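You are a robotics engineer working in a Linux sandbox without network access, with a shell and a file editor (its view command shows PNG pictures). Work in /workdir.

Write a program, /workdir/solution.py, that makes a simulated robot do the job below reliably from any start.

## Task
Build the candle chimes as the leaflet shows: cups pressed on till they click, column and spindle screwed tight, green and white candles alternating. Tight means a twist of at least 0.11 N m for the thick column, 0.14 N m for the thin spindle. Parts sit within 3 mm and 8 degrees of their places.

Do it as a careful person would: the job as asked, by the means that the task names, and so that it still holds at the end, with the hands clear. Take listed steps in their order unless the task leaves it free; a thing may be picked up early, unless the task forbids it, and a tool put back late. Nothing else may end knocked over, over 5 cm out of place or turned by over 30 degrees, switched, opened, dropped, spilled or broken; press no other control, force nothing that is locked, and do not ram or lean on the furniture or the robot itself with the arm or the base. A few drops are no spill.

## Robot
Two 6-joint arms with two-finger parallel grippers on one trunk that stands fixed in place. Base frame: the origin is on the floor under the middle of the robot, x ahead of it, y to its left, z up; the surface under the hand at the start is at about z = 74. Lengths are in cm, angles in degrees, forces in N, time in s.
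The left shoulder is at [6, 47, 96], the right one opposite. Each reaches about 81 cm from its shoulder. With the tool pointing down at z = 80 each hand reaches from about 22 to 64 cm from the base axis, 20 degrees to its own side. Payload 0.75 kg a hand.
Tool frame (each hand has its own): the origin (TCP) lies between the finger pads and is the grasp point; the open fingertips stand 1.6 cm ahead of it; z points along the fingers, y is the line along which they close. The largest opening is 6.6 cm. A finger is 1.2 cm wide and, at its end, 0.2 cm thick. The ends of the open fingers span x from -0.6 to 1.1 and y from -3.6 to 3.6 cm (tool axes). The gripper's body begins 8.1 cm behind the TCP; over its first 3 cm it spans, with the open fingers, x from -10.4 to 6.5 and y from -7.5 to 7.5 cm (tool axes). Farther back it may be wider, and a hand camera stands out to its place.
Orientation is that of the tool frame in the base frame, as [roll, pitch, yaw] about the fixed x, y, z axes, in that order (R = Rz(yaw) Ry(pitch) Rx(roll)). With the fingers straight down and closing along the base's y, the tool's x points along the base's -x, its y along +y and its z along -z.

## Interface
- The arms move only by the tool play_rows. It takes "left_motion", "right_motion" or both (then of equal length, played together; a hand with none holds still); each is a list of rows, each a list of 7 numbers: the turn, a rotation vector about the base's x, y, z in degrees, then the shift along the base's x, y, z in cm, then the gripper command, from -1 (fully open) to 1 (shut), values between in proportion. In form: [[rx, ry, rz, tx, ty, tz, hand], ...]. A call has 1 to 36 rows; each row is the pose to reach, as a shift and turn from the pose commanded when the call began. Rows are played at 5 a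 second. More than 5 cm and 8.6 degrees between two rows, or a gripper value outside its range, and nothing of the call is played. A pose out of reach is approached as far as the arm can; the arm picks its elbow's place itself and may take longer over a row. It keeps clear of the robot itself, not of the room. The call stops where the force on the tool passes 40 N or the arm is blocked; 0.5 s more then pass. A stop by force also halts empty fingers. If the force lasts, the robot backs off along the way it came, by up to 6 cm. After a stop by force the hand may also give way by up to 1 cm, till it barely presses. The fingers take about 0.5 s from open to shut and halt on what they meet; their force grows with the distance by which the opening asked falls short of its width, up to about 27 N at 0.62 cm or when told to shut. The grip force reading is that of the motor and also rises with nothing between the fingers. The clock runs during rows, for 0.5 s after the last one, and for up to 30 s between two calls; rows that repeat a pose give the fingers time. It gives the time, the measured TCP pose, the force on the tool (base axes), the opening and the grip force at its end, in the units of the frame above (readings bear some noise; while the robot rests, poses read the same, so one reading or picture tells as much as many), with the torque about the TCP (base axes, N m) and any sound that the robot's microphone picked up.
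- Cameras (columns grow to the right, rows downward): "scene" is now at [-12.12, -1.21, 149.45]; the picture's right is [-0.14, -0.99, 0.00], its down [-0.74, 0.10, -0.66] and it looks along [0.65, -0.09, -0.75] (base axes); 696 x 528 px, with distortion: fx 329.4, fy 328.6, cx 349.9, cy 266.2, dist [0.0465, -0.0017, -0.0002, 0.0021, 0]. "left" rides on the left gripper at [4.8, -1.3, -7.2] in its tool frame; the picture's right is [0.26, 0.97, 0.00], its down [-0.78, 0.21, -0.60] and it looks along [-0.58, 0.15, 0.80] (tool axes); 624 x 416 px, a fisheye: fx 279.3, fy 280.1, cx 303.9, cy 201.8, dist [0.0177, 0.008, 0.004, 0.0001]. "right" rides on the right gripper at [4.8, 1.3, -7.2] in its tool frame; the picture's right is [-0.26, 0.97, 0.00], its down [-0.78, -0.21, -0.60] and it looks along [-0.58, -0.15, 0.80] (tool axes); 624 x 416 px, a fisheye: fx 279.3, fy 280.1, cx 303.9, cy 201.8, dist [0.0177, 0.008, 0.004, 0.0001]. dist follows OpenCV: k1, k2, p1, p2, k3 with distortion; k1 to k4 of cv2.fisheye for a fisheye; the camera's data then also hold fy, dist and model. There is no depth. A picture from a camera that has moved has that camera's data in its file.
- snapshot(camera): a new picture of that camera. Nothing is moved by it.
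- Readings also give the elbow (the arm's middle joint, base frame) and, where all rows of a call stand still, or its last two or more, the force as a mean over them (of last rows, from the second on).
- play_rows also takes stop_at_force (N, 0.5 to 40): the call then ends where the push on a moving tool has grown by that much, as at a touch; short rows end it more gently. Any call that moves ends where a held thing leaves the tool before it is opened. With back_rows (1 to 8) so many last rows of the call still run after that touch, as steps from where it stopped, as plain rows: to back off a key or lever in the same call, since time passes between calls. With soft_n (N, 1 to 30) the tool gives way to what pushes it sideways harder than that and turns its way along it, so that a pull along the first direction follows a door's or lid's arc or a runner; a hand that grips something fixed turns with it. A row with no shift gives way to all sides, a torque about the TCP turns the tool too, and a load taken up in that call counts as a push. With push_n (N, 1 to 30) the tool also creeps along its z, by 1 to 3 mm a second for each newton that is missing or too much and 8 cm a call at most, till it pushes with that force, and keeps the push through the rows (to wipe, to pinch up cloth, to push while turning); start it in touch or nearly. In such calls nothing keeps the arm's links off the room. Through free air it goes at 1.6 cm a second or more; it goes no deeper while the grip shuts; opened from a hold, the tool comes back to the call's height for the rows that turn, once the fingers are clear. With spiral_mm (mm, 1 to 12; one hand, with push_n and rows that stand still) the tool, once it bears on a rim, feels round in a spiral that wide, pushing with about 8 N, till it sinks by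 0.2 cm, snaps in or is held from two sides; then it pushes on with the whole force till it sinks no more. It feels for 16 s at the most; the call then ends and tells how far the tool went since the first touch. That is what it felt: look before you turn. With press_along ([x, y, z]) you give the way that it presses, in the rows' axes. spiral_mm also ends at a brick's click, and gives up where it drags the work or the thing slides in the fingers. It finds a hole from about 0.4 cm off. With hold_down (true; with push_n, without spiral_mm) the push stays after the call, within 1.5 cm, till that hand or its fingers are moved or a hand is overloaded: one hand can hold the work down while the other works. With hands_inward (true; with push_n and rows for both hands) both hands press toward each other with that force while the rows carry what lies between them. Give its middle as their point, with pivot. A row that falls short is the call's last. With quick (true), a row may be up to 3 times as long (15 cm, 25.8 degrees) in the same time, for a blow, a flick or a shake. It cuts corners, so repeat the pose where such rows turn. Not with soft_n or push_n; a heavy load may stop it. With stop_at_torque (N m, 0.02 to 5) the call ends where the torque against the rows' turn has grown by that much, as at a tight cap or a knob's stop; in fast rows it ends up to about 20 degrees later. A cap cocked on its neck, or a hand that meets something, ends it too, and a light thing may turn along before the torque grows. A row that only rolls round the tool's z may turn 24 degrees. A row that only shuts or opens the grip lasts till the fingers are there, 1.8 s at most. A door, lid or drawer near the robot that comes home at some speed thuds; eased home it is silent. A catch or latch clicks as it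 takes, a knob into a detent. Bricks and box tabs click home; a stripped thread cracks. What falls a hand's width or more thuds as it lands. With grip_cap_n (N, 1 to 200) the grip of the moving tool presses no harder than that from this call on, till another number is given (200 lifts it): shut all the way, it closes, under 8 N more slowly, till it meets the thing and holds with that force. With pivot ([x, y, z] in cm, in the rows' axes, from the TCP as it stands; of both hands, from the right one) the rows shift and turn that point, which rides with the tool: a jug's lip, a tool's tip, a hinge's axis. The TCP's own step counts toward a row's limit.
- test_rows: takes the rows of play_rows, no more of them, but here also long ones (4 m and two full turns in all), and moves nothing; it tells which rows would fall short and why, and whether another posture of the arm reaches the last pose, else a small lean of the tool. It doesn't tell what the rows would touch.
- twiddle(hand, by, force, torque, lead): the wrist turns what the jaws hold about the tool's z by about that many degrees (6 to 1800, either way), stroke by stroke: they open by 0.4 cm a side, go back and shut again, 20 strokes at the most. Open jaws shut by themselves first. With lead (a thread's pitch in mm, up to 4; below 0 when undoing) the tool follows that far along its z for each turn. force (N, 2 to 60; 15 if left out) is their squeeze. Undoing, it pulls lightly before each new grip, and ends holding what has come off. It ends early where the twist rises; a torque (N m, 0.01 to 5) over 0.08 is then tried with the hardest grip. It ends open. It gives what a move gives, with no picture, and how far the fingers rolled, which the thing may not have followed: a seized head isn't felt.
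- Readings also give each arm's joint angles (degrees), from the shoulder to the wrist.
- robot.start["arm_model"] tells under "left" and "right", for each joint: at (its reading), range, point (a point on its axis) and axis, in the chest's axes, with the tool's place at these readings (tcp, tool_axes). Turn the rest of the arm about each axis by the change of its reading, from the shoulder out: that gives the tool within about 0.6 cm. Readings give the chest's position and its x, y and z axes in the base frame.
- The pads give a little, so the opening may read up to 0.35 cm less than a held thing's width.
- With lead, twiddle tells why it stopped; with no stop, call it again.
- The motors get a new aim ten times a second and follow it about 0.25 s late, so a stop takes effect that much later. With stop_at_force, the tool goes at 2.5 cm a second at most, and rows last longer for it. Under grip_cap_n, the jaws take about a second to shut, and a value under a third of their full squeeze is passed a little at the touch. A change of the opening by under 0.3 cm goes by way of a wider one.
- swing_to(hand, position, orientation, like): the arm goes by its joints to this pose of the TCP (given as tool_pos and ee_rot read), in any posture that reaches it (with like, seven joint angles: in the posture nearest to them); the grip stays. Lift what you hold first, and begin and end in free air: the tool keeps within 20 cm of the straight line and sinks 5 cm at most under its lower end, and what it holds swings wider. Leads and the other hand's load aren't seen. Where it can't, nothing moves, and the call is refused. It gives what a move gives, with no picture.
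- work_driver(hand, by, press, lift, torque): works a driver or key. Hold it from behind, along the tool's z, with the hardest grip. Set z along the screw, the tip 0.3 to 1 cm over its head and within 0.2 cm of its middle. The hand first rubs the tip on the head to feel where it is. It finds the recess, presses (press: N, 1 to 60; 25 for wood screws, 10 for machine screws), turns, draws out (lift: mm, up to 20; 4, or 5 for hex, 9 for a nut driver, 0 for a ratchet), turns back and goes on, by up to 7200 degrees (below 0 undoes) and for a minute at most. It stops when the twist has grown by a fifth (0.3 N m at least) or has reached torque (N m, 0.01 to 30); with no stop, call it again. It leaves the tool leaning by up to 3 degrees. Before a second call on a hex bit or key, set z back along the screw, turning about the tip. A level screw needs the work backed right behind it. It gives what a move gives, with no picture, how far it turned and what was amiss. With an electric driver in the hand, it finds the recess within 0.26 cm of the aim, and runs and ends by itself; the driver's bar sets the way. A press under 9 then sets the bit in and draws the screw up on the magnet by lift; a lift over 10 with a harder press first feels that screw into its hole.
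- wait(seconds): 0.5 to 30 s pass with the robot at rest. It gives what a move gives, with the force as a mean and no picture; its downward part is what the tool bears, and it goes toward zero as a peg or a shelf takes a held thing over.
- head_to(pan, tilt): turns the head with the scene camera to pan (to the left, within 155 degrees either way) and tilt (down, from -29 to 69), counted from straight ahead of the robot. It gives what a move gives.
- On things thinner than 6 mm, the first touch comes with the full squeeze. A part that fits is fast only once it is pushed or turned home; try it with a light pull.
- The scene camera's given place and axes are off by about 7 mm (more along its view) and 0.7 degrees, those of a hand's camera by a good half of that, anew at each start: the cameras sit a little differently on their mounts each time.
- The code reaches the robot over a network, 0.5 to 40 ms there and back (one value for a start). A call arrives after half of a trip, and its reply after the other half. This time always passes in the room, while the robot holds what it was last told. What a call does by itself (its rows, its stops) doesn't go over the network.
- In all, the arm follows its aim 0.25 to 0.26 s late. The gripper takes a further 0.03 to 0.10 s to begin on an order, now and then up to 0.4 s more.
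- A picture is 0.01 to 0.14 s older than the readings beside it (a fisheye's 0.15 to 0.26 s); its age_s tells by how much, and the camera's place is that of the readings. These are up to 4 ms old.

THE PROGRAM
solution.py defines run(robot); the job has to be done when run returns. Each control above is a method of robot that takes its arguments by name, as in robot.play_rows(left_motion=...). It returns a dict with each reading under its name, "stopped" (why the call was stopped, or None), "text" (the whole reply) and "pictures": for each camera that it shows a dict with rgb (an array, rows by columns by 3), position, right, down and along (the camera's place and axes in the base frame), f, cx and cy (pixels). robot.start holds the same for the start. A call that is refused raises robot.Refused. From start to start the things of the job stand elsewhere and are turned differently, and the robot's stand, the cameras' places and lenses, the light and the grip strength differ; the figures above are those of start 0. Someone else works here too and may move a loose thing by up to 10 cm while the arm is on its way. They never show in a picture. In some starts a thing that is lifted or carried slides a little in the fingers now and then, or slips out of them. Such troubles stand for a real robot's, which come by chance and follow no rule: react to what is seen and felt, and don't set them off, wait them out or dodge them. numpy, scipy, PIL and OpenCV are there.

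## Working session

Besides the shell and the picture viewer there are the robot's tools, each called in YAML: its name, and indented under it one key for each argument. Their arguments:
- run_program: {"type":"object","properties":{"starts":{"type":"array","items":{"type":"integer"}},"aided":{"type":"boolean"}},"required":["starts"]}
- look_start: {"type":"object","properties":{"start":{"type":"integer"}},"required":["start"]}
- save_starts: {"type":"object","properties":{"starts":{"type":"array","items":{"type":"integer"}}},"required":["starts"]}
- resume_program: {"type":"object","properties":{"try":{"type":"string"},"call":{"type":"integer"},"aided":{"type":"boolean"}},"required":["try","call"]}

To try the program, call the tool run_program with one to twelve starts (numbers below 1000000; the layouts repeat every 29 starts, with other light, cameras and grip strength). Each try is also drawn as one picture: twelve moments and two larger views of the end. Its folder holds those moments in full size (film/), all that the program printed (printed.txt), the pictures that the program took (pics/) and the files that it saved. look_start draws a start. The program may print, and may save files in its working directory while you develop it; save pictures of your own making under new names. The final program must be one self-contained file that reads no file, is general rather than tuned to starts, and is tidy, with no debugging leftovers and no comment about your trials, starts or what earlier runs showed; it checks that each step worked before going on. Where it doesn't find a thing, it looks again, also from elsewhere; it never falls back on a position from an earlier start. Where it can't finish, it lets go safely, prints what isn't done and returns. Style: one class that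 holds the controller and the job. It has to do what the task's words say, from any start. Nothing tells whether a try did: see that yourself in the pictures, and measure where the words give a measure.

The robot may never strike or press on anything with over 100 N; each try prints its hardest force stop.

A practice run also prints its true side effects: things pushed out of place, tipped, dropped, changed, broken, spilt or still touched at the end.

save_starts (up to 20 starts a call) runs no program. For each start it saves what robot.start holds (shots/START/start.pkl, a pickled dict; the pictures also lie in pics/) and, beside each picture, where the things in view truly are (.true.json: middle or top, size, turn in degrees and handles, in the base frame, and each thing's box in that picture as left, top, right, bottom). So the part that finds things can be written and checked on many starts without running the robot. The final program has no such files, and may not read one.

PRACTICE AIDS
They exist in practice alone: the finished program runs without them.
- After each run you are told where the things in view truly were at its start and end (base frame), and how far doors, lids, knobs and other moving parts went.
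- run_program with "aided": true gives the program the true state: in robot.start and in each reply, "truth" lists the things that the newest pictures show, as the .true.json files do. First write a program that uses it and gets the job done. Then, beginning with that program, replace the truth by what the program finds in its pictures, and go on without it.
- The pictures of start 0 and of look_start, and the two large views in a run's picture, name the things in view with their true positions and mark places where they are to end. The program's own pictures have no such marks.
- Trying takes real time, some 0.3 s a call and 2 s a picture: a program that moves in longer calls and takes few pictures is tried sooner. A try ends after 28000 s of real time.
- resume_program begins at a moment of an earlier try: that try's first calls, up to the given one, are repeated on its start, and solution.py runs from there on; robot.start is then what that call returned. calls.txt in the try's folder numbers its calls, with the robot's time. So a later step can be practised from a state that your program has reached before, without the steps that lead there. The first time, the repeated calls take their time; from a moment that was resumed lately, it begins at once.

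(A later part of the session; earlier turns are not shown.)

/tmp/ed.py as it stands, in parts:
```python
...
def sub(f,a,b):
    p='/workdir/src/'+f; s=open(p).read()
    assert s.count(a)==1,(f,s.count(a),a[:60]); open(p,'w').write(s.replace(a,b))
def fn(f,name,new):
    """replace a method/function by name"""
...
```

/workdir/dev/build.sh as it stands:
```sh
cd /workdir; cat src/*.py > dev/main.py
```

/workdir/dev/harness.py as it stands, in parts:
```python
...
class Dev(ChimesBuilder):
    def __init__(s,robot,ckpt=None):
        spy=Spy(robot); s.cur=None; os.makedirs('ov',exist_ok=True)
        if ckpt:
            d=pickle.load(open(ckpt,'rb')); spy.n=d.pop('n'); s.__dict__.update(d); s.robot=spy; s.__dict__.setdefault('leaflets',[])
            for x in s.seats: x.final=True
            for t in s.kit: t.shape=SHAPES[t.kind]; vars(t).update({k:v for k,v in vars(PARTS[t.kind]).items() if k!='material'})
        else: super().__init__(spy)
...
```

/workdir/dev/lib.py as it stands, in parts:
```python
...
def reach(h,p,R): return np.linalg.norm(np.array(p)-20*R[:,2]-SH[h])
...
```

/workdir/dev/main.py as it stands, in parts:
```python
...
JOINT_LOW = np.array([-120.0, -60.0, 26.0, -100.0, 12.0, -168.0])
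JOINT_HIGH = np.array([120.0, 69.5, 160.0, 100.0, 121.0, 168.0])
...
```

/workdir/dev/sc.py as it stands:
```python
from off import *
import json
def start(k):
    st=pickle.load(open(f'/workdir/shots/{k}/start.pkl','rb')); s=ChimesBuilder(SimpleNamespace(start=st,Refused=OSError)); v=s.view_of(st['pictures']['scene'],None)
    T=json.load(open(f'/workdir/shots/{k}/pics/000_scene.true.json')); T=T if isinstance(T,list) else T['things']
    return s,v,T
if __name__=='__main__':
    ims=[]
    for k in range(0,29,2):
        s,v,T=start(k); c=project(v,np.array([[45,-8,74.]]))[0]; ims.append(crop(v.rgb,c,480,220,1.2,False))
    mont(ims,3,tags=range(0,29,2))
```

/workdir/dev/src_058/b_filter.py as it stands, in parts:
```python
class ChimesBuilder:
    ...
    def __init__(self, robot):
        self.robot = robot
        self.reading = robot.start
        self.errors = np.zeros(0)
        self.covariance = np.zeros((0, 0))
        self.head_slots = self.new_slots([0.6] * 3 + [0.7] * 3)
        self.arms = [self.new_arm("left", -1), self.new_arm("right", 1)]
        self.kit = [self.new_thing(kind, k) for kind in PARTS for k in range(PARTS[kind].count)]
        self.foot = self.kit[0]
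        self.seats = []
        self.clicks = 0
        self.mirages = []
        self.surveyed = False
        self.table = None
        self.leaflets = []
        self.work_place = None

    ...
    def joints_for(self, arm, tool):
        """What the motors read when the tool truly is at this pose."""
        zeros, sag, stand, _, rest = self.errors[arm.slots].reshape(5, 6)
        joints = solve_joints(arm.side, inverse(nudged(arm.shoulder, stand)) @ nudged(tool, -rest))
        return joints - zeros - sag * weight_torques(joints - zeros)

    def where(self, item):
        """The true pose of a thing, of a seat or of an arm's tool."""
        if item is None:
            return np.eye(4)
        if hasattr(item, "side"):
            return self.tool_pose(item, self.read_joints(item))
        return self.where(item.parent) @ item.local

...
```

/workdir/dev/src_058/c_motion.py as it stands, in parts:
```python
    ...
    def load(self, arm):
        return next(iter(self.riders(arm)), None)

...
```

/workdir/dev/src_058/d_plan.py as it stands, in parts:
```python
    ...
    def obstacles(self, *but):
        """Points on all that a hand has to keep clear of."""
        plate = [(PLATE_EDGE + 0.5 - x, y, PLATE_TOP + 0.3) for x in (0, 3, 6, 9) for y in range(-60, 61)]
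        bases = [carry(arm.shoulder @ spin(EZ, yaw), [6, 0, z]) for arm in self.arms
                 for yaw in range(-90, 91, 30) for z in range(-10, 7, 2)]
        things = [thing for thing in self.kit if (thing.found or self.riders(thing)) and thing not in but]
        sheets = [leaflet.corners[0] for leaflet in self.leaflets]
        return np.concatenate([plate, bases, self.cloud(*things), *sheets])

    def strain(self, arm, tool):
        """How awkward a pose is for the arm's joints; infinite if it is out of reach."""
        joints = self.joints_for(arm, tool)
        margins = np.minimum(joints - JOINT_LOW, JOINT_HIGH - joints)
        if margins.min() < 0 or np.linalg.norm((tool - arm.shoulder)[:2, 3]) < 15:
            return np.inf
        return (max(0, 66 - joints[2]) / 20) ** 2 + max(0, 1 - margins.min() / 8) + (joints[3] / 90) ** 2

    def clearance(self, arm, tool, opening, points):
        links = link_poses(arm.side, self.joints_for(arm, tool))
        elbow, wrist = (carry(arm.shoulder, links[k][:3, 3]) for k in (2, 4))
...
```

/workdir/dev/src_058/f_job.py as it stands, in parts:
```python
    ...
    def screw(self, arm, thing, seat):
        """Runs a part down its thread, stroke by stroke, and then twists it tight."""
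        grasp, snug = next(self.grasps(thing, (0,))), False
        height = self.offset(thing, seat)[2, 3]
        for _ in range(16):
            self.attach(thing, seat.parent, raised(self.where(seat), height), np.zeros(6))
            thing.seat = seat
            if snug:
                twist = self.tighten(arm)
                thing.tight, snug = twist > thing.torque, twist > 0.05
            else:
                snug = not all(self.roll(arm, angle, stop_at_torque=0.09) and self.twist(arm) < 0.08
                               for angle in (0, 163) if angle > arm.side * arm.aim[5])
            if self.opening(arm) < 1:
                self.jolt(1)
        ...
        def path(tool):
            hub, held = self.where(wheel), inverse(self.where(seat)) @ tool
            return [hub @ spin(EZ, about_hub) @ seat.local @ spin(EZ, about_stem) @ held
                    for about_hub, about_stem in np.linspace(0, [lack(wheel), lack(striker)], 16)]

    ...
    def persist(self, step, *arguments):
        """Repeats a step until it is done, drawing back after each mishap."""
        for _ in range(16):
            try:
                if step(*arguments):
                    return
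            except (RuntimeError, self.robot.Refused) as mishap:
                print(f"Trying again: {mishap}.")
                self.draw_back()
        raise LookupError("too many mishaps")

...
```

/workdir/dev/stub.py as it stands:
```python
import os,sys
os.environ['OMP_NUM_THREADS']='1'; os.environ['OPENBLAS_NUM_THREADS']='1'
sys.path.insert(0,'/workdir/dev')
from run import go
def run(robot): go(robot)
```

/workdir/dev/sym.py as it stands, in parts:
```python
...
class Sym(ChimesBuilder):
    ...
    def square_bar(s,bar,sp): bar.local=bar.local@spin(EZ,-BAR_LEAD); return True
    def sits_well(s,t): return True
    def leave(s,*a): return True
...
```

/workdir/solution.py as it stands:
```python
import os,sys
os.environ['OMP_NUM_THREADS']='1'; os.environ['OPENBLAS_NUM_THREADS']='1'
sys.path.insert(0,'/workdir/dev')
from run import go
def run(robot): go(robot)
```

```bash
cd /workdir; cat > /tmp/e.py <<'E'
import sys; sys.path.insert(0,'/workdir/dev')
from ed import *
sub('b_filter.py','''        self.mirages = []
''','''        self.mirages = []
        self.snags = []
''')
sub('d_plan.py','''[6, 0, z]) for arm''','''[9.5 if z < -5 else 6, 0, z]) for arm''')
fn('d_plan.py','strain','''    def strain(self, arm, tool):
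        """How awkward a pose is, the more so near repeated mishaps; infinite if it is out of reach."""
        joints = self.joints_for(arm, tool)
        margins = np.minimum(joints - JOINT_LOW, JOINT_HIGH - joints)
        if margins.min() < 0 or np.linalg.norm((tool - arm.shoulder)[:2, 3]) < 15:
            return np.inf
        mishaps = sum(np.linalg.norm((tool - snag)[:2] * [6, 6, 6, 1]) < 5 for snag in self.snags)
        return ((max(0, 66 - joints[2]) / 20) ** 2 + max(0, 1 - margins.min() / 8) + (joints[3] / 90) ** 2
                + 1.5 * max(0, mishaps - 1))
''')
sub('f_job.py','''        for _ in range(16):
            try:
                if step(''','''        self.snags = []
        for _ in range(16):
            try:
                if step(''')
sub('f_job.py','''                print(f"Trying again: {mishap}.")
''','''                print(f"Trying again: {mishap}.")
                self.snags += [self.where(arm) for arm in self.arms if not arm.parked]
''')
E
python3 /tmp/e.py; sh dev/build.sh; awk 'length>110' dev/main.py; sed -i "s/s.__dict__.setdefault('leaflets',\[\])/s.__dict__.setdefault('snags',[])/" dev/off.py dev/harness.py; sed -i "s/^    for x in s.seats: x.final=True$/    s.snags=[]/" dev/off.py; sed "s#go(robot)\$#go(robot,'/workdir/runs/058_start197/ck_145.pkl')#" dev/stub.py > solution.py
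```

```text
(no output)
```

resume_program:
  try: "058_start197"
  call: 145
  aided: true

```text
start 197: the program ran to its end; ended at 1052 s after 455 calls; force stops 0; side effects: none; picture: runs/059_start197/film.png
truly, at the start (base frame, cm): chimes foot middle [25.4, 19.8, 75.1], turned -27.0 degrees; green chime candle middle [50.0, 38.1, 77.6], turned -81.0 degrees; white chime candle middle [50.8, 33.2, 77.6], turned -81.0 degrees; green chime candle middle [51.6, 28.3, 77.6], turned -81.0 degrees; white chime candle middle [52.4, 23.3, 77.6], turned -81.0 degrees; bell bar middle [27.8, -7.7, 74.9], turned 5.0 degrees; bell middle [22.3, -34.5, 75.3], turned 53.0 degrees; bell middle [31.6, -29.0, 75.3], turned 30.0 degrees; fan wheel middle [49.8, -33.9, 75.7], turned -163.0 degrees; clover striker middle [49.0, -5.2, 79.0], turned -72.0 degrees; clover striker middle [50.7, -11.0, 79.0], turned -72.0 degrees; candle cup middle [27.1, 3.0, 75.4], turned 169.0 degrees; candle cup middle [44.0, 36.6, 75.4], turned 149.0 degrees; candle cup middle [24.8, 41.9, 75.4], turned -96.0 degrees; candle cup middle [42.9, 21.3, 75.4], turned -47.0 degrees; thick column middle [21.9, 35.0, 77.8], turned 45.0 degrees
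truly, at the end (base frame, cm): chimes foot middle [31.4, 5.6, 75.1], turned -31.0 degrees; green chime candle middle [26.3, 4.3, 79.2], turned 14.0 degrees; white chime candle middle [32.6, 0.5, 79.2], turned -166.0 degrees; green chime candle middle [36.4, 6.8, 79.2], turned -76.0 degrees; white chime candle middle [30.2, 10.7, 79.2], turned 80.0 degrees; bell bar middle [31.4, 5.5, 82.5], turned -28.0 degrees; bell middle [35.4, 3.4, 83.6], turned 25.0 degrees; bell middle [27.4, 7.7, 83.6], turned -133.0 degrees; fan wheel middle [31.4, 5.6, 90.3], turned -122.0 degrees; clover striker middle [27.7, -0.3, 87.8], turned -31.0 degrees; clover striker middle [34.9, 11.4, 87.8], turned -30.0 degrees; candle cup middle [26.3, 4.3, 76.2], turned 104.0 degrees; candle cup middle [32.7, 0.5, 76.2], turned -81.0 degrees; candle cup middle [30.1, 10.7, 76.2], turned -78.0 degrees; thick column middle [31.4, 5.6, 79.2], turned -40.0 degrees; thin spindle middle [31.4, 5.6, 86.5], turned 25.0 degrees
420 candle 2 has not gone onto its seat.
600 The chimes are built.
597:striker 600:clear_hands [0.32, 0.43] cpu 98
```

```bash
cd /workdir; export OMP_NUM_THREADS=1; cp dev/stub.py solution.py; python3 - <<'E'
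import pickle,numpy as np,glob,os,re
for d in sorted(glob.glob('runs/0[3-5]*')):
    if not os.path.exists(d+'/calls.pkl'): continue
    last={}
    for n,k,kw,r in pickle.load(open(d+'/calls.pkl','rb')):
        for t in r.get('truth') or []:
            if t['name'] in('chimes foot','candle block','striker block','bar rest','striker stand'):
                c=np.array(t['centre']); p=last.get(t['name'])
                if p is not None and np.linalg.norm(c-p)>2.5 and not any(np.linalg.norm(np.subtract(r.get(a+'_tool_pos',0),c))<3.5 for a in('left','right')): print(d[5:],n,t['name'][:11],p[:2],c[:2])
                last[t['name']]=c
E
sed -i 's/^    def sits_well(s,t): return True/&\n    def true_up(s,seat): return True/' dev/sym.py; (python3 dev/sym.py $(seq 29 2 57) > /tmp/a.txt 2>&1 &  python3 dev/sym.py $(seq 30 2 57) > /tmp/b.txt 2>&1; wait); sort -n /tmp/a.txt /tmp/b.txt | grep -c .;  grep -h "FAIL\|Error" /tmp/a.txt /tmp/b.txt | cut -c1-200
```

```text
032_start32 238 chimes foot [32.5  2.4] [33.  -0.8]
032_start32 239 chimes foot [33.  -0.8] [35.9 -0.7]
042_start64 251 chimes foot [32.6  2.1] [32.9 -2.5]
042_start64 252 chimes foot [32.9 -2.5] [35.6 -4.1]
058_start196 48 chimes foot [ 48.2 -11.4] [50.9 -9.1]
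058_start196 50 chimes foot [50.9 -9.1] [54.4 -6.2]
29
```

```bash
cd /workdir; ls; sh dev/build.sh; cp dev/main.py solution.py; wc solution.py; python3 -c "import ast;ast.parse(open('solution.py').read())"; head -60 solution.py
```

```text
dev
m.png
m1.png
pics
runs
shots
solution.py
src
start0
  2242  13822 115692 solution.py
"""Builds the candle chimes with two arms.

Every part has a shape model that is fitted to the edges in the pictures. One Kalman filter holds
the poses of the parts together with the errors of the arms and cameras, so each look also
calibrates the robot. Lengths are in cm and angles in degrees; a pose is a 4 x 4 matrix.
"""
import itertools
from types import SimpleNamespace

import cv2
import numpy as np

TABLE = 74.0
EX, EY, EZ = np.eye(3)

# The arms.
UPPER_ARM, FOREARM, HAND = np.array([5.95, 0.0, 30.0]), 30.0, 19.975
JOINT_LOW = np.array([-120.0, -60.0, 26.0, -100.0, 12.0, -168.0])
JOINT_HIGH = np.array([120.0, 69.5, 160.0, 100.0, 121.0, 168.0])
FULL_OPENING, PINCH, WRIST_FRICTION = 6.6, np.array([0.3, 0.0, 1.2]), 0.06
# Sections of a finger in tool axes: z, least and greatest x, least and greatest y from its pad.
FINGER = np.array([[-8.1, -1.7, 2.0, 0.7, 2.5], [-6.2, -1.7, 1.95, 0.7, 2.53],
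                   [-5.4, -1.65, 2.77, 0.62, 2.51], [-4.75, -1.6, 2.68, 0.57, 2.51],
                   [-4.0, -1.55, 1.95, 0.51, 2.44], [-0.85, -0.92, 1.32, 0.22, 1.08],
                   [1.48, -0.16, 0.83, 0.0, 0.12]])
# Opposite corners of boxes round the rail, camera, motor, bracket and wrist, in tool axes.
BODY = np.array([[[-1.9, -7.5, -10.4], [1.9, 7.5, -7.4]], [[2.0, -2.6, -9.6], [6.5, 2.6, -7.0]],
                 [[-3.8, -2.3, -14.0], [2.8, 2.3, -9.0]], [[-10.6, -2.4, -13.8], [-3.8, 2.4, -9.8]],
                 [[-4.0, -4.0, -24.0], [4.0, 4.0, -13.3]]])
PLATE_EDGE, PLATE_TOP = 18.3, 83.3
LEAFLET_SLOPE = np.array([0.5, 0.0, 1.0])

# The chimes.
FOOT_RADIUS, FOOT_TOP, PEG_RADIUS, PIN_RADIUS, EYELET_RADIUS = 8.0, 0.78, 5.22, 4.5, 6.83
BAR_LEAD, TIGHT = 3, 0.24
ALL_ROUND = range(0, 360, 15)


def handle(height, width, yaws=ALL_ROUND, offset=0.0, penalty=0.0, roll=0):
    """A place for the fingertips on a part: how high, how far along its x, and from which sides.

    One with a roll serves when the part has tumbled over by so much about its x axis.
    """
    return SimpleNamespace(**locals())


def part(material, count=1, period=0, handles=(), entry=0.0, push=0.2, tilt=55, torque=0.0, holds=()):
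    """A kind of thing.

    It looks the same after a turn by period (0: it is round). It meets its seat entry cm above
    home, is aimed push cm below it with the hand tilted by tilt at most, and is screwed on with
    torque. A holder has sockets for another kind at the places along its x that holds lists.
    """
    return SimpleNamespace(**locals())


PARTS = {
    "foot": part("brass", period=90, handles=[handle(1.45, 0.53)]),
    "cup": part("brass", 4, entry=0.8, push=0.9, tilt=20, handles=[
        handle(1.5, 2.0), handle(1.9, 2.8, penalty=4.0, roll=180)]),
```

run_program:
  starts: [204,205,206,207,208,209,210,211,212,213,214,215]

```text
start 204: the program ran to its end; ended at 1123 s after 644 calls; force stops 0; side effects: none; picture: runs/060_start204/film.png
truly, at the start (base frame, cm): chimes foot middle [43.2, -11.2, 75.1], turned 100.0 degrees; green chime candle middle [47.7, 20.2, 77.6], turned -102.0 degrees; white chime candle middle [46.6, 15.3, 77.6], turned -102.0 degrees; green chime candle middle [45.6, 10.4, 77.6], turned -102.0 degrees; white chime candle middle [44.5, 5.5, 77.6], turned -102.0 degrees; bell bar middle [28.7, -39.9, 74.9], turned -122.0 degrees; bell middle [31.3, -28.2, 75.3], turned 40.0 degrees; bell middle [29.5, -11.3, 75.3], turned 131.0 degrees; fan wheel middle [54.0, -41.3, 75.7], turned -106.0 degrees; clover striker middle [59.4, -15.4, 79.0], turned -80.0 degrees; clover striker middle [60.3, -21.4, 79.0], turned -80.0 degrees; candle cup middle [49.3, 30.3, 75.4], turned -38.0 degrees; candle cup middle [38.4, 10.2, 75.4], turned -167.0 degrees; candle cup middle [59.0, 6.2, 75.4], turned 16.0 degrees; candle cup middle [64.5, -3.1, 75.4], turned 169.0 degrees; thick column middle [62.1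, 28.1, 77.8], turned -10.0 degrees
truly, at the end (base frame, cm): chimes foot middle [34.1, 2.2, 75.1], turned 101.0 degrees; green chime candle middle [29.7, 5.1, 79.2], turned 51.0 degrees; white chime candle middle [37.1, 6.5, 79.2], turned 25.0 degrees; green chime candle middle [38.4, -0.8, 79.2], turned 146.0 degrees; white chime candle middle [31.1, -2.1, 79.2], turned -50.0 degrees; bell bar middle [34.0, 2.1, 82.5], turned 103.0 degrees; bell middle [35.1, -2.2, 83.6], turned 74.0 degrees; bell middle [33.0, 6.5, 83.6], turned 144.0 degrees; fan wheel middle [34.1, 2.2, 90.3], turned -168.0 degrees; clover striker middle [27.4, 0.8, 87.8], turned -81.0 degrees; clover striker middle [40.8, 3.6, 87.8], turned -76.0 degrees; candle cup middle [29.8, 5.2, 76.2], turned -73.0 degrees; candle cup middle [31.1, -2.1, 76.2], turned 154.0 degrees; candle cup middle [38.4, -0.7, 76.2], turned 4.0 degrees; candle cup middle [37.0, 6.5, 76.2], turned -135.0 degrees; thick column middle [34.1, 2.2, 79.2], turned -52.0 degrees
Trying again: striker 1 has shifted.
The chimes are built.

start 205: the program ran to its end; ended at 742 s after 436 calls; force stops 0; side effects: none; picture: runs/060_start205/film.png
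truly, at the start (base frame, cm): chimes foot middle [38.1, -11.7, 75.1], turned 110.0 degrees; green chime candle middle [43.5, 17.1, 77.6], turned -98.0 degrees; white chime candle middle [42.8, 12.2, 77.6], turned -98.0 degrees; green chime candle middle [42.1, 7.2, 77.6], turned -98.0 degrees; white chime candle middle [41.5, 2.3, 77.6], turned -98.0 degrees; bell bar middle [35.0, -27.6, 76.0], turned -20.0 degrees; bell middle [51.6, -17.6, 75.3], turned -87.0 degrees; bell middle [51.6, -27.0, 75.3], turned 103.0 degrees; fan wheel middle [46.9, -53.2, 75.7], turned 133.0 degrees; clover striker middle [45.6, -27.9, 79.0], turned -91.0 degrees; clover striker middle [45.4, -33.9, 79.0], turned -91.0 degrees; candle cup middle [33.0, 14.3, 75.4], turned -130.0 degrees; candle cup middle [22.9, 5.3, 75.4], turned -133.0 degrees; candle cup middle [21.2, -4.8, 75.4], turned -110.0 degrees; candle cup middle [51.5, 7.9, 75.4], turned -64.0 degrees; thick column middle [58.1, 23.5, 77.8], turned 0.0 degrees
truly, at the end (base frame, cm): chimes foot middle [30.1, -0.2, 75.1], turned 109.0 degrees; green chime candle middle [43.5, 17.1, 77.6], turned -97.0 degrees; white chime candle middle [42.9, 12.2, 77.6], turned -97.0 degrees; green chime candle middle [34.8, -2.5, 79.2], turned 95.0 degrees; white chime candle middle [27.9, -4.9, 79.2], turned -160.0 degrees; bell bar middle [30.2, -0.3, 82.5], turned 113.0 degrees; bell middle [28.4, 3.9, 83.6], turned 25.0 degrees; bell middle [32.0, -4.4, 83.6], turned 52.0 degrees; fan wheel middle [46.9, -53.2, 75.7], turned 133.0 degrees; clover striker middle [45.6, -27.9, 79.0], turned -91.0 degrees; clover striker middle [45.4, -33.9, 79.0], turned -91.0 degrees; candle cup middle [34.9, -2.4, 76.2], turned -140.0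 degrees; candle cup middle [27.9, -4.9, 76.2], turned -144.0 degrees; candle cup middle [32.4, 4.5, 76.2], turned -167.0 degrees; candle cup middle [25.4, 2.1, 76.2], turned -105.0 degrees; thick column middle [30.1, -0.2, 79.2], turned -98.0 degrees
Cannot go on: list index out of range.
Not done: candle 3, candle 4, wheel 1, striker 1, striker 2.

start 206: the program ran to its end; ended at 1040 s after 596 calls; force stops 0; side effects: none; picture: runs/060_start206/film.png
truly, at the start (base frame, cm): chimes foot middle [48.6, -13.2, 75.1], turned 98.0 degrees; green chime candle middle [55.5, 19.4, 77.6], turned -104.0 degrees; white chime candle middle [54.4, 14.6, 77.6], turned -104.0 degrees; green chime candle middle [53.2, 9.7, 77.6], turned -104.0 degrees; white chime candle middle [52.0, 4.9, 77.6], turned -104.0 degrees; bell bar middle [32.1, -4.1, 74.9], turned -16.0 degrees; bell middle [33.4, -41.4, 75.3], turned -126.0 degrees; bell middle [46.3, -42.7, 75.3], turned -77.0 degrees; fan wheel middle [41.4, -62.6, 75.7], turned -141.0 degrees; clover striker middle [58.9, -32.4, 79.0], turned -106.0 degrees; clover striker middle [57.2, -38.2, 79.0], turned -106.0 degrees; candle cup middle [34.7, -12.7, 75.4], turned -113.0 degrees; candle cup middle [61.7, -9.9, 75.4], turned -163.0 degrees; candle cup middle [36.3, 12.2, 75.4], turned 113.0 degrees; candle cup middle [31.0, 22.5, 75.4], turned -160.0 degrees; thick column middle [50.7, 34.3, 77.8], turned 103.0 degrees
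truly, at the end (base frame, cm): chimes foot middle [33.9, 0.7, 75.1], turned 98.0 degrees; green chime candle middle [29.7, 3.9, 79.2], turned 7.0 degrees; white chime candle middle [37.1, 4.9, 79.2], turned 68.0 degrees; green chime candle middle [38.1, -2.4, 79.2], turned 127.0 degrees; white chime candle middle [30.7, -3.5, 79.2], turned -68.0 degrees; bell bar middle [33.8, 0.8, 82.5], turned -79.0 degrees; bell middle [34.7, -3.6, 83.6], turned 141.0 degrees; bell middle [33.0, 5.2, 83.6], turned -171.0 degrees; fan wheel middle [33.9, 0.7, 90.3], turned 6.0 degrees; clover striker middle [40.7, 1.5, 87.8], turned -83.0 degrees; clover striker middle [27.0, 0.0, 87.8], turned -83.0 degrees; candle cup middle [30.7, -3.4, 76.2], turned -105.0 degrees; candle cup middle [37.0, 4.9, 76.2], turned -104.0 degrees; candle cup middle [38.0, -2.4, 76.2], turned 113.0 degrees; candle cup middle [29.7, 3.9, 76.2], turned -179.0 degrees; thick column middle [33.9, 0.7, 79.2], turned -132.0 degrees
Trying again: cup 2 is not where it was.
Trying again: cup 3 has not gone onto its seat.
Trying again: bell 2 has not gone onto its seat.
The chimes are built.

start 207: the program ran to its end; ended at 1193 s after 699 calls; force stops 0; side effects: none; picture: runs/060_start207/film.png
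truly, at the start (base frame, cm): chimes foot middle [40.5, -6.4, 75.1], turned -117.0 degrees; green chime candle middle [44.5, 24.9, 77.6], turned -92.0 degrees; white chime candle middle [44.3, 19.9, 77.6], turned -92.0 degrees; green chime candle middle [44.2, 14.9, 77.6], turned -92.0 degrees; white chime candle middle [44.1, 9.9, 77.6], turned -92.0 degrees; bell bar middle [58.0, -37.5, 74.9], turned -152.0 degrees; bell middle [31.3, -23.3, 75.3], turned 131.0 degrees; bell middle [25.4, -9.6, 75.3], turned 129.0 degrees; fan wheel middle [43.1, -48.0, 75.7], turned -174.0 degrees; clover striker middle [49.9, -22.8, 79.0], turned -57.0 degrees; clover striker middle [53.1, -28.0, 79.0], turned -57.0 degrees; candle cup middle [36.1, 29.3, 75.4], turned -106.0 degrees; candle cup middle [28.8, 15.8, 75.4], turned 3.0 degrees; candle cup middle [58.6, -5.7, 75.4], turned 57.0 degrees; candle cup middle [52.2, 16.5, 75.4], turned -13.0 degrees; thick column middle [25.1, 0.7, 77.8], turned 102.0 degrees
truly, at the end (base frame, cm): chimes foot middle [31.5, 1.7, 75.1], turned -117.0 degrees; green chime candle middle [36.5, 3.3, 79.2], turned 63.0 degrees; white chime candle middle [29.9, 6.6, 79.2], turned -162.0 degrees; green chime candle middle [26.5, 0.0, 79.2], turned -73.0 degrees; white chime candle middle [33.1, -3.4, 79.2], turned -89.0 degrees; bell bar middle [31.6, 1.7, 82.5], turned -24.0 degrees; bell middle [27.5, 3.5, 83.6], turned -43.0 degrees; bell middle [35.7, -0.1, 83.6], turned 59.0 degrees; fan wheel middle [31.5, 1.7, 90.3], turned -117.0 degrees; clover striker middle [28.3, -4.5, 87.8], turned -25.0 degrees; clover striker middle [34.7, 7.9, 87.8], turned -27.0 degrees; candle cup middle [29.9, 6.6, 76.2], turned -135.0 degrees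; candle cup middle [33.1, -3.3, 76.2], turned -8.0 degrees; candle cup middle [36.5, 3.3, 76.2], turned 151.0 degrees; candle cup middle [26.5, 0.0, 76.2], turned -28.0 degrees; thick column middle [31.5, 1.7, 79.2], turned -167.0 degrees
Trying again: bell 1 has left the fingers.
The chimes are built.

start 208: the program ran to its end; ended at 972 s after 556 calls; force stops 0; side effects: none; picture: runs/060_start208/film.png
truly, at the start (base frame, cm): chimes foot middle [56.6, -8.0, 75.1], turned 6.0 degrees; green chime candle middle [59.2, 24.0, 77.6], turned -67.0 degrees; white chime candle middle [61.2, 19.4, 77.6], turned -67.0 degrees; green chime candle middle [63.2, 14.8, 77.6], turned -67.0 degrees; white chime candle middle [65.2, 10.2, 77.6], turned -67.0 degrees; bell bar middle [44.0, -21.1, 75.8], turned -78.0 degrees; bell middle [29.4, -18.1, 75.3], turned 15.0 degrees; bell middle [42.6, -4.3, 75.3], turned 88.0 degrees; fan wheel middle [50.1, -45.9, 75.7], turned 60.0 degrees; clover striker middle [63.6, -21.3, 79.0], turned -107.0 degrees; clover striker middle [61.8, -27.2, 79.0], turned -107.0 degrees; candle cup middle [35.7, 17.0, 75.4], turned 129.0 degrees; candle cup middle [38.5, 26.0, 75.4], turned -13.0 degrees; candle cup middle [34.6, -24.2, 75.4], turned -18.0 degrees; candle cup middle [53.9, 33.7, 75.4], turned 15.0 degrees; thick column middle [29.4, 27.2, 77.8], turned 154.0 degrees
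truly, at the end (base frame, cm): chimes foot middle [34.5, 3.9, 75.1], turned 4.0 degrees; green chime candle middle [30.6, 7.3, 79.2], turned -11.0 degrees; white chime candle middle [38.0, 7.9, 79.2], turned 139.0 degrees; green chime candle middle [38.5, 0.5, 79.2], turned -176.0 degrees; white chime candle middle [31.0, -0.1, 79.2], turned -27.0 degrees; bell bar middle [34.5, 3.9, 82.5], turned -83.0 degrees; bell middle [34.0, 8.3, 83.6], turned 67.0 degrees; bell middle [35.0, -0.5, 83.6], turned 96.0 degrees; fan wheel middle [34.5, 3.9, 90.3], turned 4.0 degrees; clover striker middle [27.6, 3.5, 87.8], turned -86.0 degrees; clover striker middle [41.4, 4.3, 87.8], turned -85.0 degrees; candle cup middle [31.1, 0.0, 76.2], turned 117.0 degrees; candle cup middle [30.6, 7.4, 76.2], turned -33.0 degrees; candle cup middle [38.4, 0.5, 76.2], turned 0.0 degrees; candle cup middle [38.0, 7.9, 76.2], turned -28.0 degrees; thick column middle [34.5, 3.9, 79.2], turned -20.0 degrees
The chimes are built.

start 209: the program ran to its end; ended at 1077 s after 617 calls; force stops 0; side effects: none; picture: runs/060_start209/film.png
truly, at the start (base frame, cm): chimes foot middle [41.1, -3.5, 75.1], turned 180.0 degrees; green chime candle middle [55.3, 25.2, 77.6], turned -88.0 degrees; white chime candle middle [55.4, 20.2, 77.6], turned -88.0 degrees; green chime candle middle [55.6, 15.2, 77.6], turned -88.0 degrees; white chime candle middle [55.7, 10.2, 77.6], turned -88.0 degrees; bell bar middle [41.6, -19.5, 76.1], turned 107.0 degrees; bell middle [60.1, -35.2, 75.3], turned 142.0 degrees; bell middle [34.5, -36.1, 75.3], turned -123.0 degrees; fan wheel middle [48.4, -54.1, 75.7], turned 22.0 degrees; clover striker middle [49.8, -26.2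, 79.0], turned -73.0 degrees; clover striker middle [51.4, -32.1, 79.0], turned -73.0 degrees; candle cup middle [40.6, -31.0, 75.4], turned 169.0 degrees; candle cup middle [47.1, 15.8, 75.4], turned -36.0 degrees; candle cup middle [65.5, 9.4, 75.4], turned -61.0 degrees; candle cup middle [54.1, 0.6, 75.4], turned 71.0 degrees; thick column middle [37.5, 16.2, 77.8], turned 89.0 degrees
truly, at the end (base frame, cm): chimes foot middle [34.2, 2.2, 75.1], turned 180.0 degrees; green chime candle middle [30.4, 5.8, 79.2], turned 29.0 degrees; white chime candle middle [38.0, 5.8, 79.2], turned 59.0 degrees; green chime candle middle [37.9, -1.6, 79.2], turned 134.0 degrees; white chime candle middle [30.4, -1.6, 79.2], turned -60.0 degrees; bell bar middle [34.1, 2.2, 82.5], turned 92.0 degrees; bell middle [34.0, 6.7, 83.6], turned -172.0 degrees; bell middle [34.3, -2.3, 83.6], turned 30.0 degrees; fan wheel middle [34.2, 2.2, 90.3], turned 177.0 degrees; clover striker middle [41.1, 1.8, 87.8], turned -92.0 degrees; clover striker middle [27.3, 2.5, 87.8], turned -93.0 degrees; candle cup middle [37.9, 5.8, 76.2], turned 128.0 degrees; candle cup middle [37.8, -1.6, 76.2], turned -47.0 degrees; candle cup middle [30.5, 5.9, 76.2], turned -114.0 degrees; candle cup middle [30.4, -1.5, 76.2], turned -137.0 degrees; thick column middle [34.2, 2.2, 79.2], turned -27.0 degrees
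The chimes are built.

start 210: the program ran to its end; ended at 996 s after 573 calls; force stops 0; side effects: none; picture: runs/060_start210/film.png
truly, at the start (base frame, cm): chimes foot middle [37.2, 5.0, 75.1], turned -83.0 degrees; green chime candle middle [57.7, 30.4, 77.6], turned -84.0 degrees; white chime candle middle [58.2, 25.4, 77.6], turned -84.0 degrees; green chime candle middle [58.7, 20.5, 77.6], turned -84.0 degrees; white chime candle middle [59.2, 15.5, 77.6], turned -84.0 degrees; bell bar middle [59.5, 1.9, 74.9], turned 68.0 degrees; bell middle [33.6, -34.0, 75.3], turned -4.0 degrees; bell middle [52.3, -2.0, 75.3], turned -123.0 degrees; fan wheel middle [47.0, -31.3, 75.7], turned 156.0 degrees; clover striker middle [47.0, -12.0, 79.0], turned -89.0 degrees; clover striker middle [47.0, -18.1, 79.0], turned -89.0 degrees; candle cup middle [49.9, 10.7, 75.4], turned 101.0 degrees; candle cup middle [29.1, 45.0, 75.4], turned 172.0 degrees; candle cup middle [42.8, 19.5, 75.4], turned -133.0 degrees; candle cup middle [41.3, 46.9, 75.4], turned -10.0 degrees; thick column middle [34.5, 41.6, 77.8], turned 10.0 degrees
truly, at the end (base frame, cm): chimes foot middle [32.1, 1.9, 75.1], turned -88.0 degrees; green chime candle middle [35.9, -1.7, 79.2], turned 62.0 degrees; white chime candle middle [28.5, -1.9, 79.2], turned -13.0 degrees; green chime candle middle [28.2, 5.4, 79.2], turned -16.0 degrees; white chime candle middle [35.6, 5.8, 79.2], turned 122.0 degrees; bell bar middle [32.1, 1.9, 82.5], turned -85.0 degrees; bell middle [32.5, -2.5, 83.6], turned -15.0 degrees; bell middle [31.8, 6.4, 83.6], turned -116.0 degrees; fan wheel middle [32.0, 1.9, 90.3], turned -178.0 degrees; clover striker middle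 [38.9, 2.2, 87.8], turned -88.0 degrees; clover striker middle [25.1, 1.7, 87.8], turned -90.0 degrees; candle cup middle [35.6, 5.7, 76.2], turned 72.0 degrees; candle cup middle [35.9, -1.7, 76.2], turned 172.0 degrees; candle cup middle [28.2, 5.5, 76.2], turned -171.0 degrees; candle cup middle [28.5, -1.9, 76.2], turned -81.0 degrees; thick column middle [32.1, 1.9, 79.2], turned 141.0 degrees
Trying again: bar 1 has left the fingers.
Trying again: bar 1 has left the fingers.
The chimes are built.

start 211: the program ran to its end; ended at 1070 s after 598 calls; force stops 0; side effects: none; picture: runs/060_start211/film.png
truly, at the start (base frame, cm): chimes foot middle [43.6, -18.9, 75.1], turned -2.0 degrees; green chime candle middle [52.6, 20.0, 77.6], turned -62.0 degrees; white chime candle middle [55.0, 15.6, 77.6], turned -62.0 degrees; green chime candle middle [57.4, 11.2, 77.6], turned -62.0 degrees; white chime candle middle [59.7, 6.8, 77.6], turned -62.0 degrees; bell bar middle [35.1, -53.8, 74.9], turned -140.0 degrees; bell middle [36.7, -34.9, 75.3], turned 87.0 degrees; bell middle [29.2, -25.0, 75.3], turned 96.0 degrees; fan wheel middle [62.6, -57.7, 75.7], turned -95.0 degrees; clover striker middle [61.8, -34.9, 79.0], turned -117.0 degrees; clover striker middle [59.0, -40.3, 79.0], turned -117.0 degrees; candle cup middle [56.4, -16.0, 75.4], turned 78.0 degrees; candle cup middle [37.5, 22.4, 75.4], turned 77.0 degrees; candle cup middle [56.4, -24.1, 75.4], turned -139.0 degrees; candle cup middle [31.6, -5.5, 75.4], turned -59.0 degrees; thick column middle [39.2, -2.2, 77.8], turned 63.0 degrees
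truly, at the end (base frame, cm): chimes foot middle [33.7, 3.9, 75.1], turned -14.0 degrees; green chime candle middle [31.0, 8.3, 79.2], turned 61.0 degrees; white chime candle middle [29.2, 1.1, 79.2], turned -14.0 degrees; green chime candle middle [36.5, -0.6, 79.2], turned 166.0 degrees; white chime candle middle [38.3, 6.6, 79.2], turned 152.0 degrees; bell bar middle [33.8, 3.9, 82.5], turned 79.0 degrees; bell middle [32.9, -0.5, 83.6], turned 121.0 degrees; bell middle [34.6, 8.2, 83.6], turned 115.0 degrees; fan wheel middle [33.7, 3.9, 90.3], turned -13.0 degrees; clover striker middle [40.3, 2.3, 87.8], turned -104.0 degrees; clover striker middle [26.9, 5.4, 87.8], turned -104.0 degrees; candle cup middle [36.5, -0.6, 76.2], turned 99.0 degrees; candle cup middle [29.3, 1.2, 76.2], turned 51.0 degrees; candle cup middle [38.2, 6.6, 76.2], turned -118.0 degrees; candle cup middle [31.0, 8.3, 76.2], turned -173.0 degrees; thick column middle [33.7, 3.9, 79.2], turned 104.0 degrees
Trying again: striker 1 has not gone onto its seat.
The chimes are built.

start 212: the program ran to its end; ended at 1060 s after 613 calls; force stops 0; side effects: none; picture: runs/060_start212/film.png
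truly, at the start (base frame, cm): chimes foot middle [46.4, -7.4, 75.1], turned 83.0 degrees; green chime candle middle [60.2, 29.9, 77.6], turned -122.0 degrees; white chime candle middle [57.6, 25.7, 77.6], turned -122.0 degrees; green chime candle middle [54.9, 21.4, 77.6], turned -122.0 degrees; white chime candle middle [52.3, 17.1, 77.6], turned -122.0 degrees; bell bar middle [66.4, -40.6, 74.9], turned 63.0 degrees; bell middle [59.5, -11.4, 75.3], turned 73.0 degrees; bell middle [33.4, -31.1, 75.3], turned 7.0 degrees; fan wheel middle [47.7, -44.7, 75.7], turned -123.0 degrees; clover striker middle [57.2, -20.4, 79.0], turned -99.0 degrees; clover striker middle [56.2, -26.4, 79.0], turned -99.0 degrees; candle cup middle [41.0, 35.4, 75.4], turned -4.0 degrees; candle cup middle [52.0, 6.1, 75.4], turned -31.0 degrees; candle cup middle [33.9, -4.0, 75.4], turned 159.0 degrees; candle cup middle [53.2, 39.5, 75.4], turned 25.0 degrees; thick column middle [42.9, 15.1, 77.8], turned -98.0 degrees
truly, at the end (base frame, cm): chimes foot middle [35.4, 4.5, 75.1], turned 72.0 degrees; green chime candle middle [33.1, 9.3, 79.2], turned -48.0 degrees; green chime candle middle [37.7, -0.1, 79.2], turned 101.0 degrees; white chime candle middle [30.7, 2.3, 79.2], turned -49.0 degrees; bell bar middle [35.4, 4.5, 82.5], turned 74.0 degrees; bell middle [34.2, 0.3, 83.6], turned 102.0 degrees; bell middle [36.6, 8.8, 83.6], turned 6.0 degrees; fan wheel middle [35.4, 4.6, 90.3], turned -21.0 degrees; clover striker middle [41.8, 2.2, 87.8], turned -110.0 degrees; clover striker middle [28.9, 7.0, 87.8], turned -112.0 degrees; candle cup middle [40.1, 6.9, 76.2], turned -50.0 degrees; candle cup middle [37.8, -0.1, 76.2], turned -45.0 degrees; candle cup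 middle [30.8, 2.2, 76.2], turned 154.0 degrees; candle cup middle [33.1, 9.2, 76.2], turned -40.0 degrees; thick column middle [35.4, 4.5, 79.2], turned 81.0 degrees; thin spindle middle [35.4, 4.5, 86.5], turned 20.0 degrees
The chimes are built.

start 213: the program ran to its end; ended at 922 s after 561 calls; force stops 0; side effects: none; picture: runs/060_start213/film.png
truly, at the start (base frame, cm): chimes foot middle [45.7, -8.5, 75.1], turned -146.0 degrees; green chime candle middle [56.0, 23.6, 77.6], turned -106.0 degrees; white chime candle middle [54.6, 18.8, 77.6], turned -106.0 degrees; green chime candle middle [53.2, 14.0, 77.6], turned -106.0 degrees; white chime candle middle [51.8, 9.2, 77.6], turned -106.0 degrees; bell bar middle [27.1, -33.1, 74.9], turned -167.0 degrees; bell middle [30.3, -16.2, 75.3], turned -97.0 degrees; bell middle [27.7, -24.4, 75.3], turned -1.0 degrees; fan wheel middle [27.4, -48.9, 75.7], turned -127.0 degrees; clover striker middle [50.3, -25.0, 79.0], turned -116.0 degrees; clover striker middle [47.6, -30.5, 79.0], turned -116.0 degrees; candle cup middle [28.6, 27.6, 75.4], turned -17.0 degrees; candle cup middle [23.6, -4.9, 75.4], turned -180.0 degrees; candle cup middle [64.5, 29.4, 75.4], turned -36.0 degrees; candle cup middle [27.8, 11.0, 75.4], turned -140.0 degrees; thick column middle [45.7, 6.1, 77.8], turned -19.0 degrees
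truly, at the end (base frame, cm): chimes foot middle [30.5, -1.6, 75.1], turned -155.0 degrees; green chime candle middle [25.6, 0.2, 79.2], turned 10.0 degrees; white chime candle middle [32.4, 3.3, 79.2], turned 70.0 degrees; green chime candle middle [35.5, -3.4, 79.2], turned 115.0 degrees; white chime candle middle [28.7, -6.5, 79.2], turned -110.0 degrees; bell bar middle [30.5, -1.7, 82.5], turned -62.0 degrees; bell middle [32.7, -5.6, 83.6], turned -98.0 degrees; bell middle [28.4, 2.3, 83.6], turned -92.0 degrees; fan wheel middle [30.5, -1.6, 90.3], turned 24.0 degrees; clover striker middle [36.9, 1.2, 87.8], turned -65.0 degrees; clover striker middle [24.2, -4.5, 87.8], turned -65.0 degrees; candle cup middle [25.6, 0.2, 76.2], turned -147.0 degrees; candle cup middle [28.8, -6.5, 76.2], turned 178.0 degrees; candle cup middle [32.3, 3.3, 76.2], turned -79.0 degrees; candle cup middle [35.5, -3.4, 76.2], turned -177.0 degrees; thick column middle [30.5, -1.6, 79.2], turned 105.0 degrees
The chimes are built.

start 214: the program ran to its end; ended at 1389 s after 722 calls; force stops 0; side effects: none; picture: runs/060_start214/film.png
truly, at the start (base frame, cm): chimes foot middle [45.1, -4.8, 75.1], turned -81.0 degrees; green chime candle middle [44.0, 36.3, 77.6], turned -73.0 degrees; white chime candle middle [45.4, 31.5, 77.6], turned -73.0 degrees; green chime candle middle [46.9, 26.7, 77.6], turned -73.0 degrees; white chime candle middle [48.3, 22.0, 77.6], turned -73.0 degrees; bell bar middle [22.1, -34.7, 74.9], turned 86.0 degrees; bell middle [30.8, 0.2, 75.3], turned -106.0 degrees; bell middle [27.8, -6.5, 75.3], turned 176.0 degrees; fan wheel middle [50.0, -43.9, 75.7], turned 14.0 degrees; clover striker middle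 [48.3, -21.0, 79.0], turned -84.0 degrees; clover striker middle [48.9, -27.1, 79.0], turned -84.0 degrees; candle cup middle [30.9, 7.8, 75.4], turned -69.0 degrees; candle cup middle [38.5, 8.4, 75.4], turned 150.0 degrees; candle cup middle [60.2, 11.5, 75.4], turned 171.0 degrees; candle cup middle [30.1, 27.6, 75.4], turned -78.0 degrees; thick column middle [33.0, 15.5, 77.8], turned -146.0 degrees
truly, at the end (base frame, cm): chimes foot middle [32.1, -1.0, 75.1], turned -97.0 degrees; green chime candle middle [28.8, 3.2, 79.2], turned 83.0 degrees; white chime candle middle [36.2, 2.2, 79.2], turned 34.0 degrees; green chime candle middle [35.4, -5.1, 79.2], turned 39.0 degrees; white chime candle middle [28.0, -4.3, 79.2], turned 148.0 degrees; bell bar middle [32.1, -1.1, 82.5], turned -93.0 degrees; bell middle [31.9, -5.6, 83.6], turned 72.0 degrees; bell middle [32.3, 3.5, 83.6], turned -92.0 degrees; fan wheel middle [32.1, -1.0, 90.3], turned 174.0 degrees; clover striker middle [38.9, -1.7, 87.8], turned 86.0 degrees; clover striker middle [25.2, -0.4, 87.8], turned -97.0 degrees; candle cup middle [28.0, -4.3, 76.2], turned 61.0 degrees; candle cup middle [35.3, -5.1, 76.2], turned -73.0 degrees; candle cup middle [36.2, 2.2, 76.2], turned 136.0 degrees; candle cup middle [28.8, 3.1, 76.2], turned -109.0 degrees; thick column middle [32.1, -1.0, 79.2], turned -36.0 degrees
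Trying again: cup 3 has left the fingers.
The chimes are built.

start 215: the program ran to its end; ended at 973 s after 562 calls; force stops 0; side effects: none; picture: runs/060_start215/film.png
truly, at the start (base frame, cm): chimes foot middle [49.3, -10.8, 75.1], turned -78.0 degrees; green chime candle middle [57.7, 17.6, 77.6], turned -66.0 degrees; white chime candle middle [59.7, 13.0, 77.6], turned -66.0 degrees; green chime candle middle [61.7, 8.5, 77.6], turned -66.0 degrees; white chime candle middle [63.7, 3.9, 77.6], turned -66.0 degrees; bell bar middle [34.3, -23.8, 74.9], turned 172.0 degrees; bell middle [44.4, -34.9, 75.3], turned -52.0 degrees; bell middle [30.6, -31.7, 75.3], turned 153.0 degrees; fan wheel middle [50.3, -48.6, 75.7], turned -102.0 degrees; clover striker middle [61.3, -27.2, 79.0], turned -128.0 degrees; clover striker middle [57.5, -32.0, 79.0], turned -128.0 degrees; candle cup middle [29.7, -13.4, 75.4], turned -126.0 degrees; candle cup middle [49.2, 4.7, 75.4], turned -3.0 degrees; candle cup middle [44.7, 21.9, 75.4], turned 32.0 degrees; candle cup middle [60.9, 28.2, 75.4], turned -5.0 degrees; thick column middle [39.4, 11.0, 77.8], turned 132.0 degrees
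truly, at the end (base frame, cm): chimes foot middle [34.1, 2.5, 75.1], turned -72.0 degrees; green chime candle middle [29.4, 4.8, 79.2], turned 18.0 degrees; white chime candle middle [31.8, -2.2, 79.2], turned -27.0 degrees; green chime candle middle [38.9, 0.2, 79.2], turned -162.0 degrees; white chime candle middle [36.5, 7.2, 79.2], turned -178.0 degrees; bell bar middle [34.1, 2.5, 82.5], turned -68.0 degrees; bell middle [35.8, -1.6, 83.6], turned 4.0 degrees; bell middle [32.4, 6.7, 83.6], turned 176.0 degrees; fan wheel middle [34.1, 2.5, 90.3], turned 16.0 degrees; clover striker middle [40.7, 4.3, 87.8], turned -73.0 degrees; clover striker middle [27.5, 0.6, 87.8], turned -73.0 degrees; candle cup middle [31.8, -2.2, 76.2], turned -123.0 degrees; candle cup middle [38.8, 0.1, 76.2], turned -17.0 degrees; candle cup middle [29.4, 4.8, 76.2], turned 6.0 degrees; candle cup middle [36.5, 7.2, 76.2], turned -20.0 degrees; thick column middle [34.1, 2.5, 79.2], turned -128.0 degrees
The chimes are built.
```

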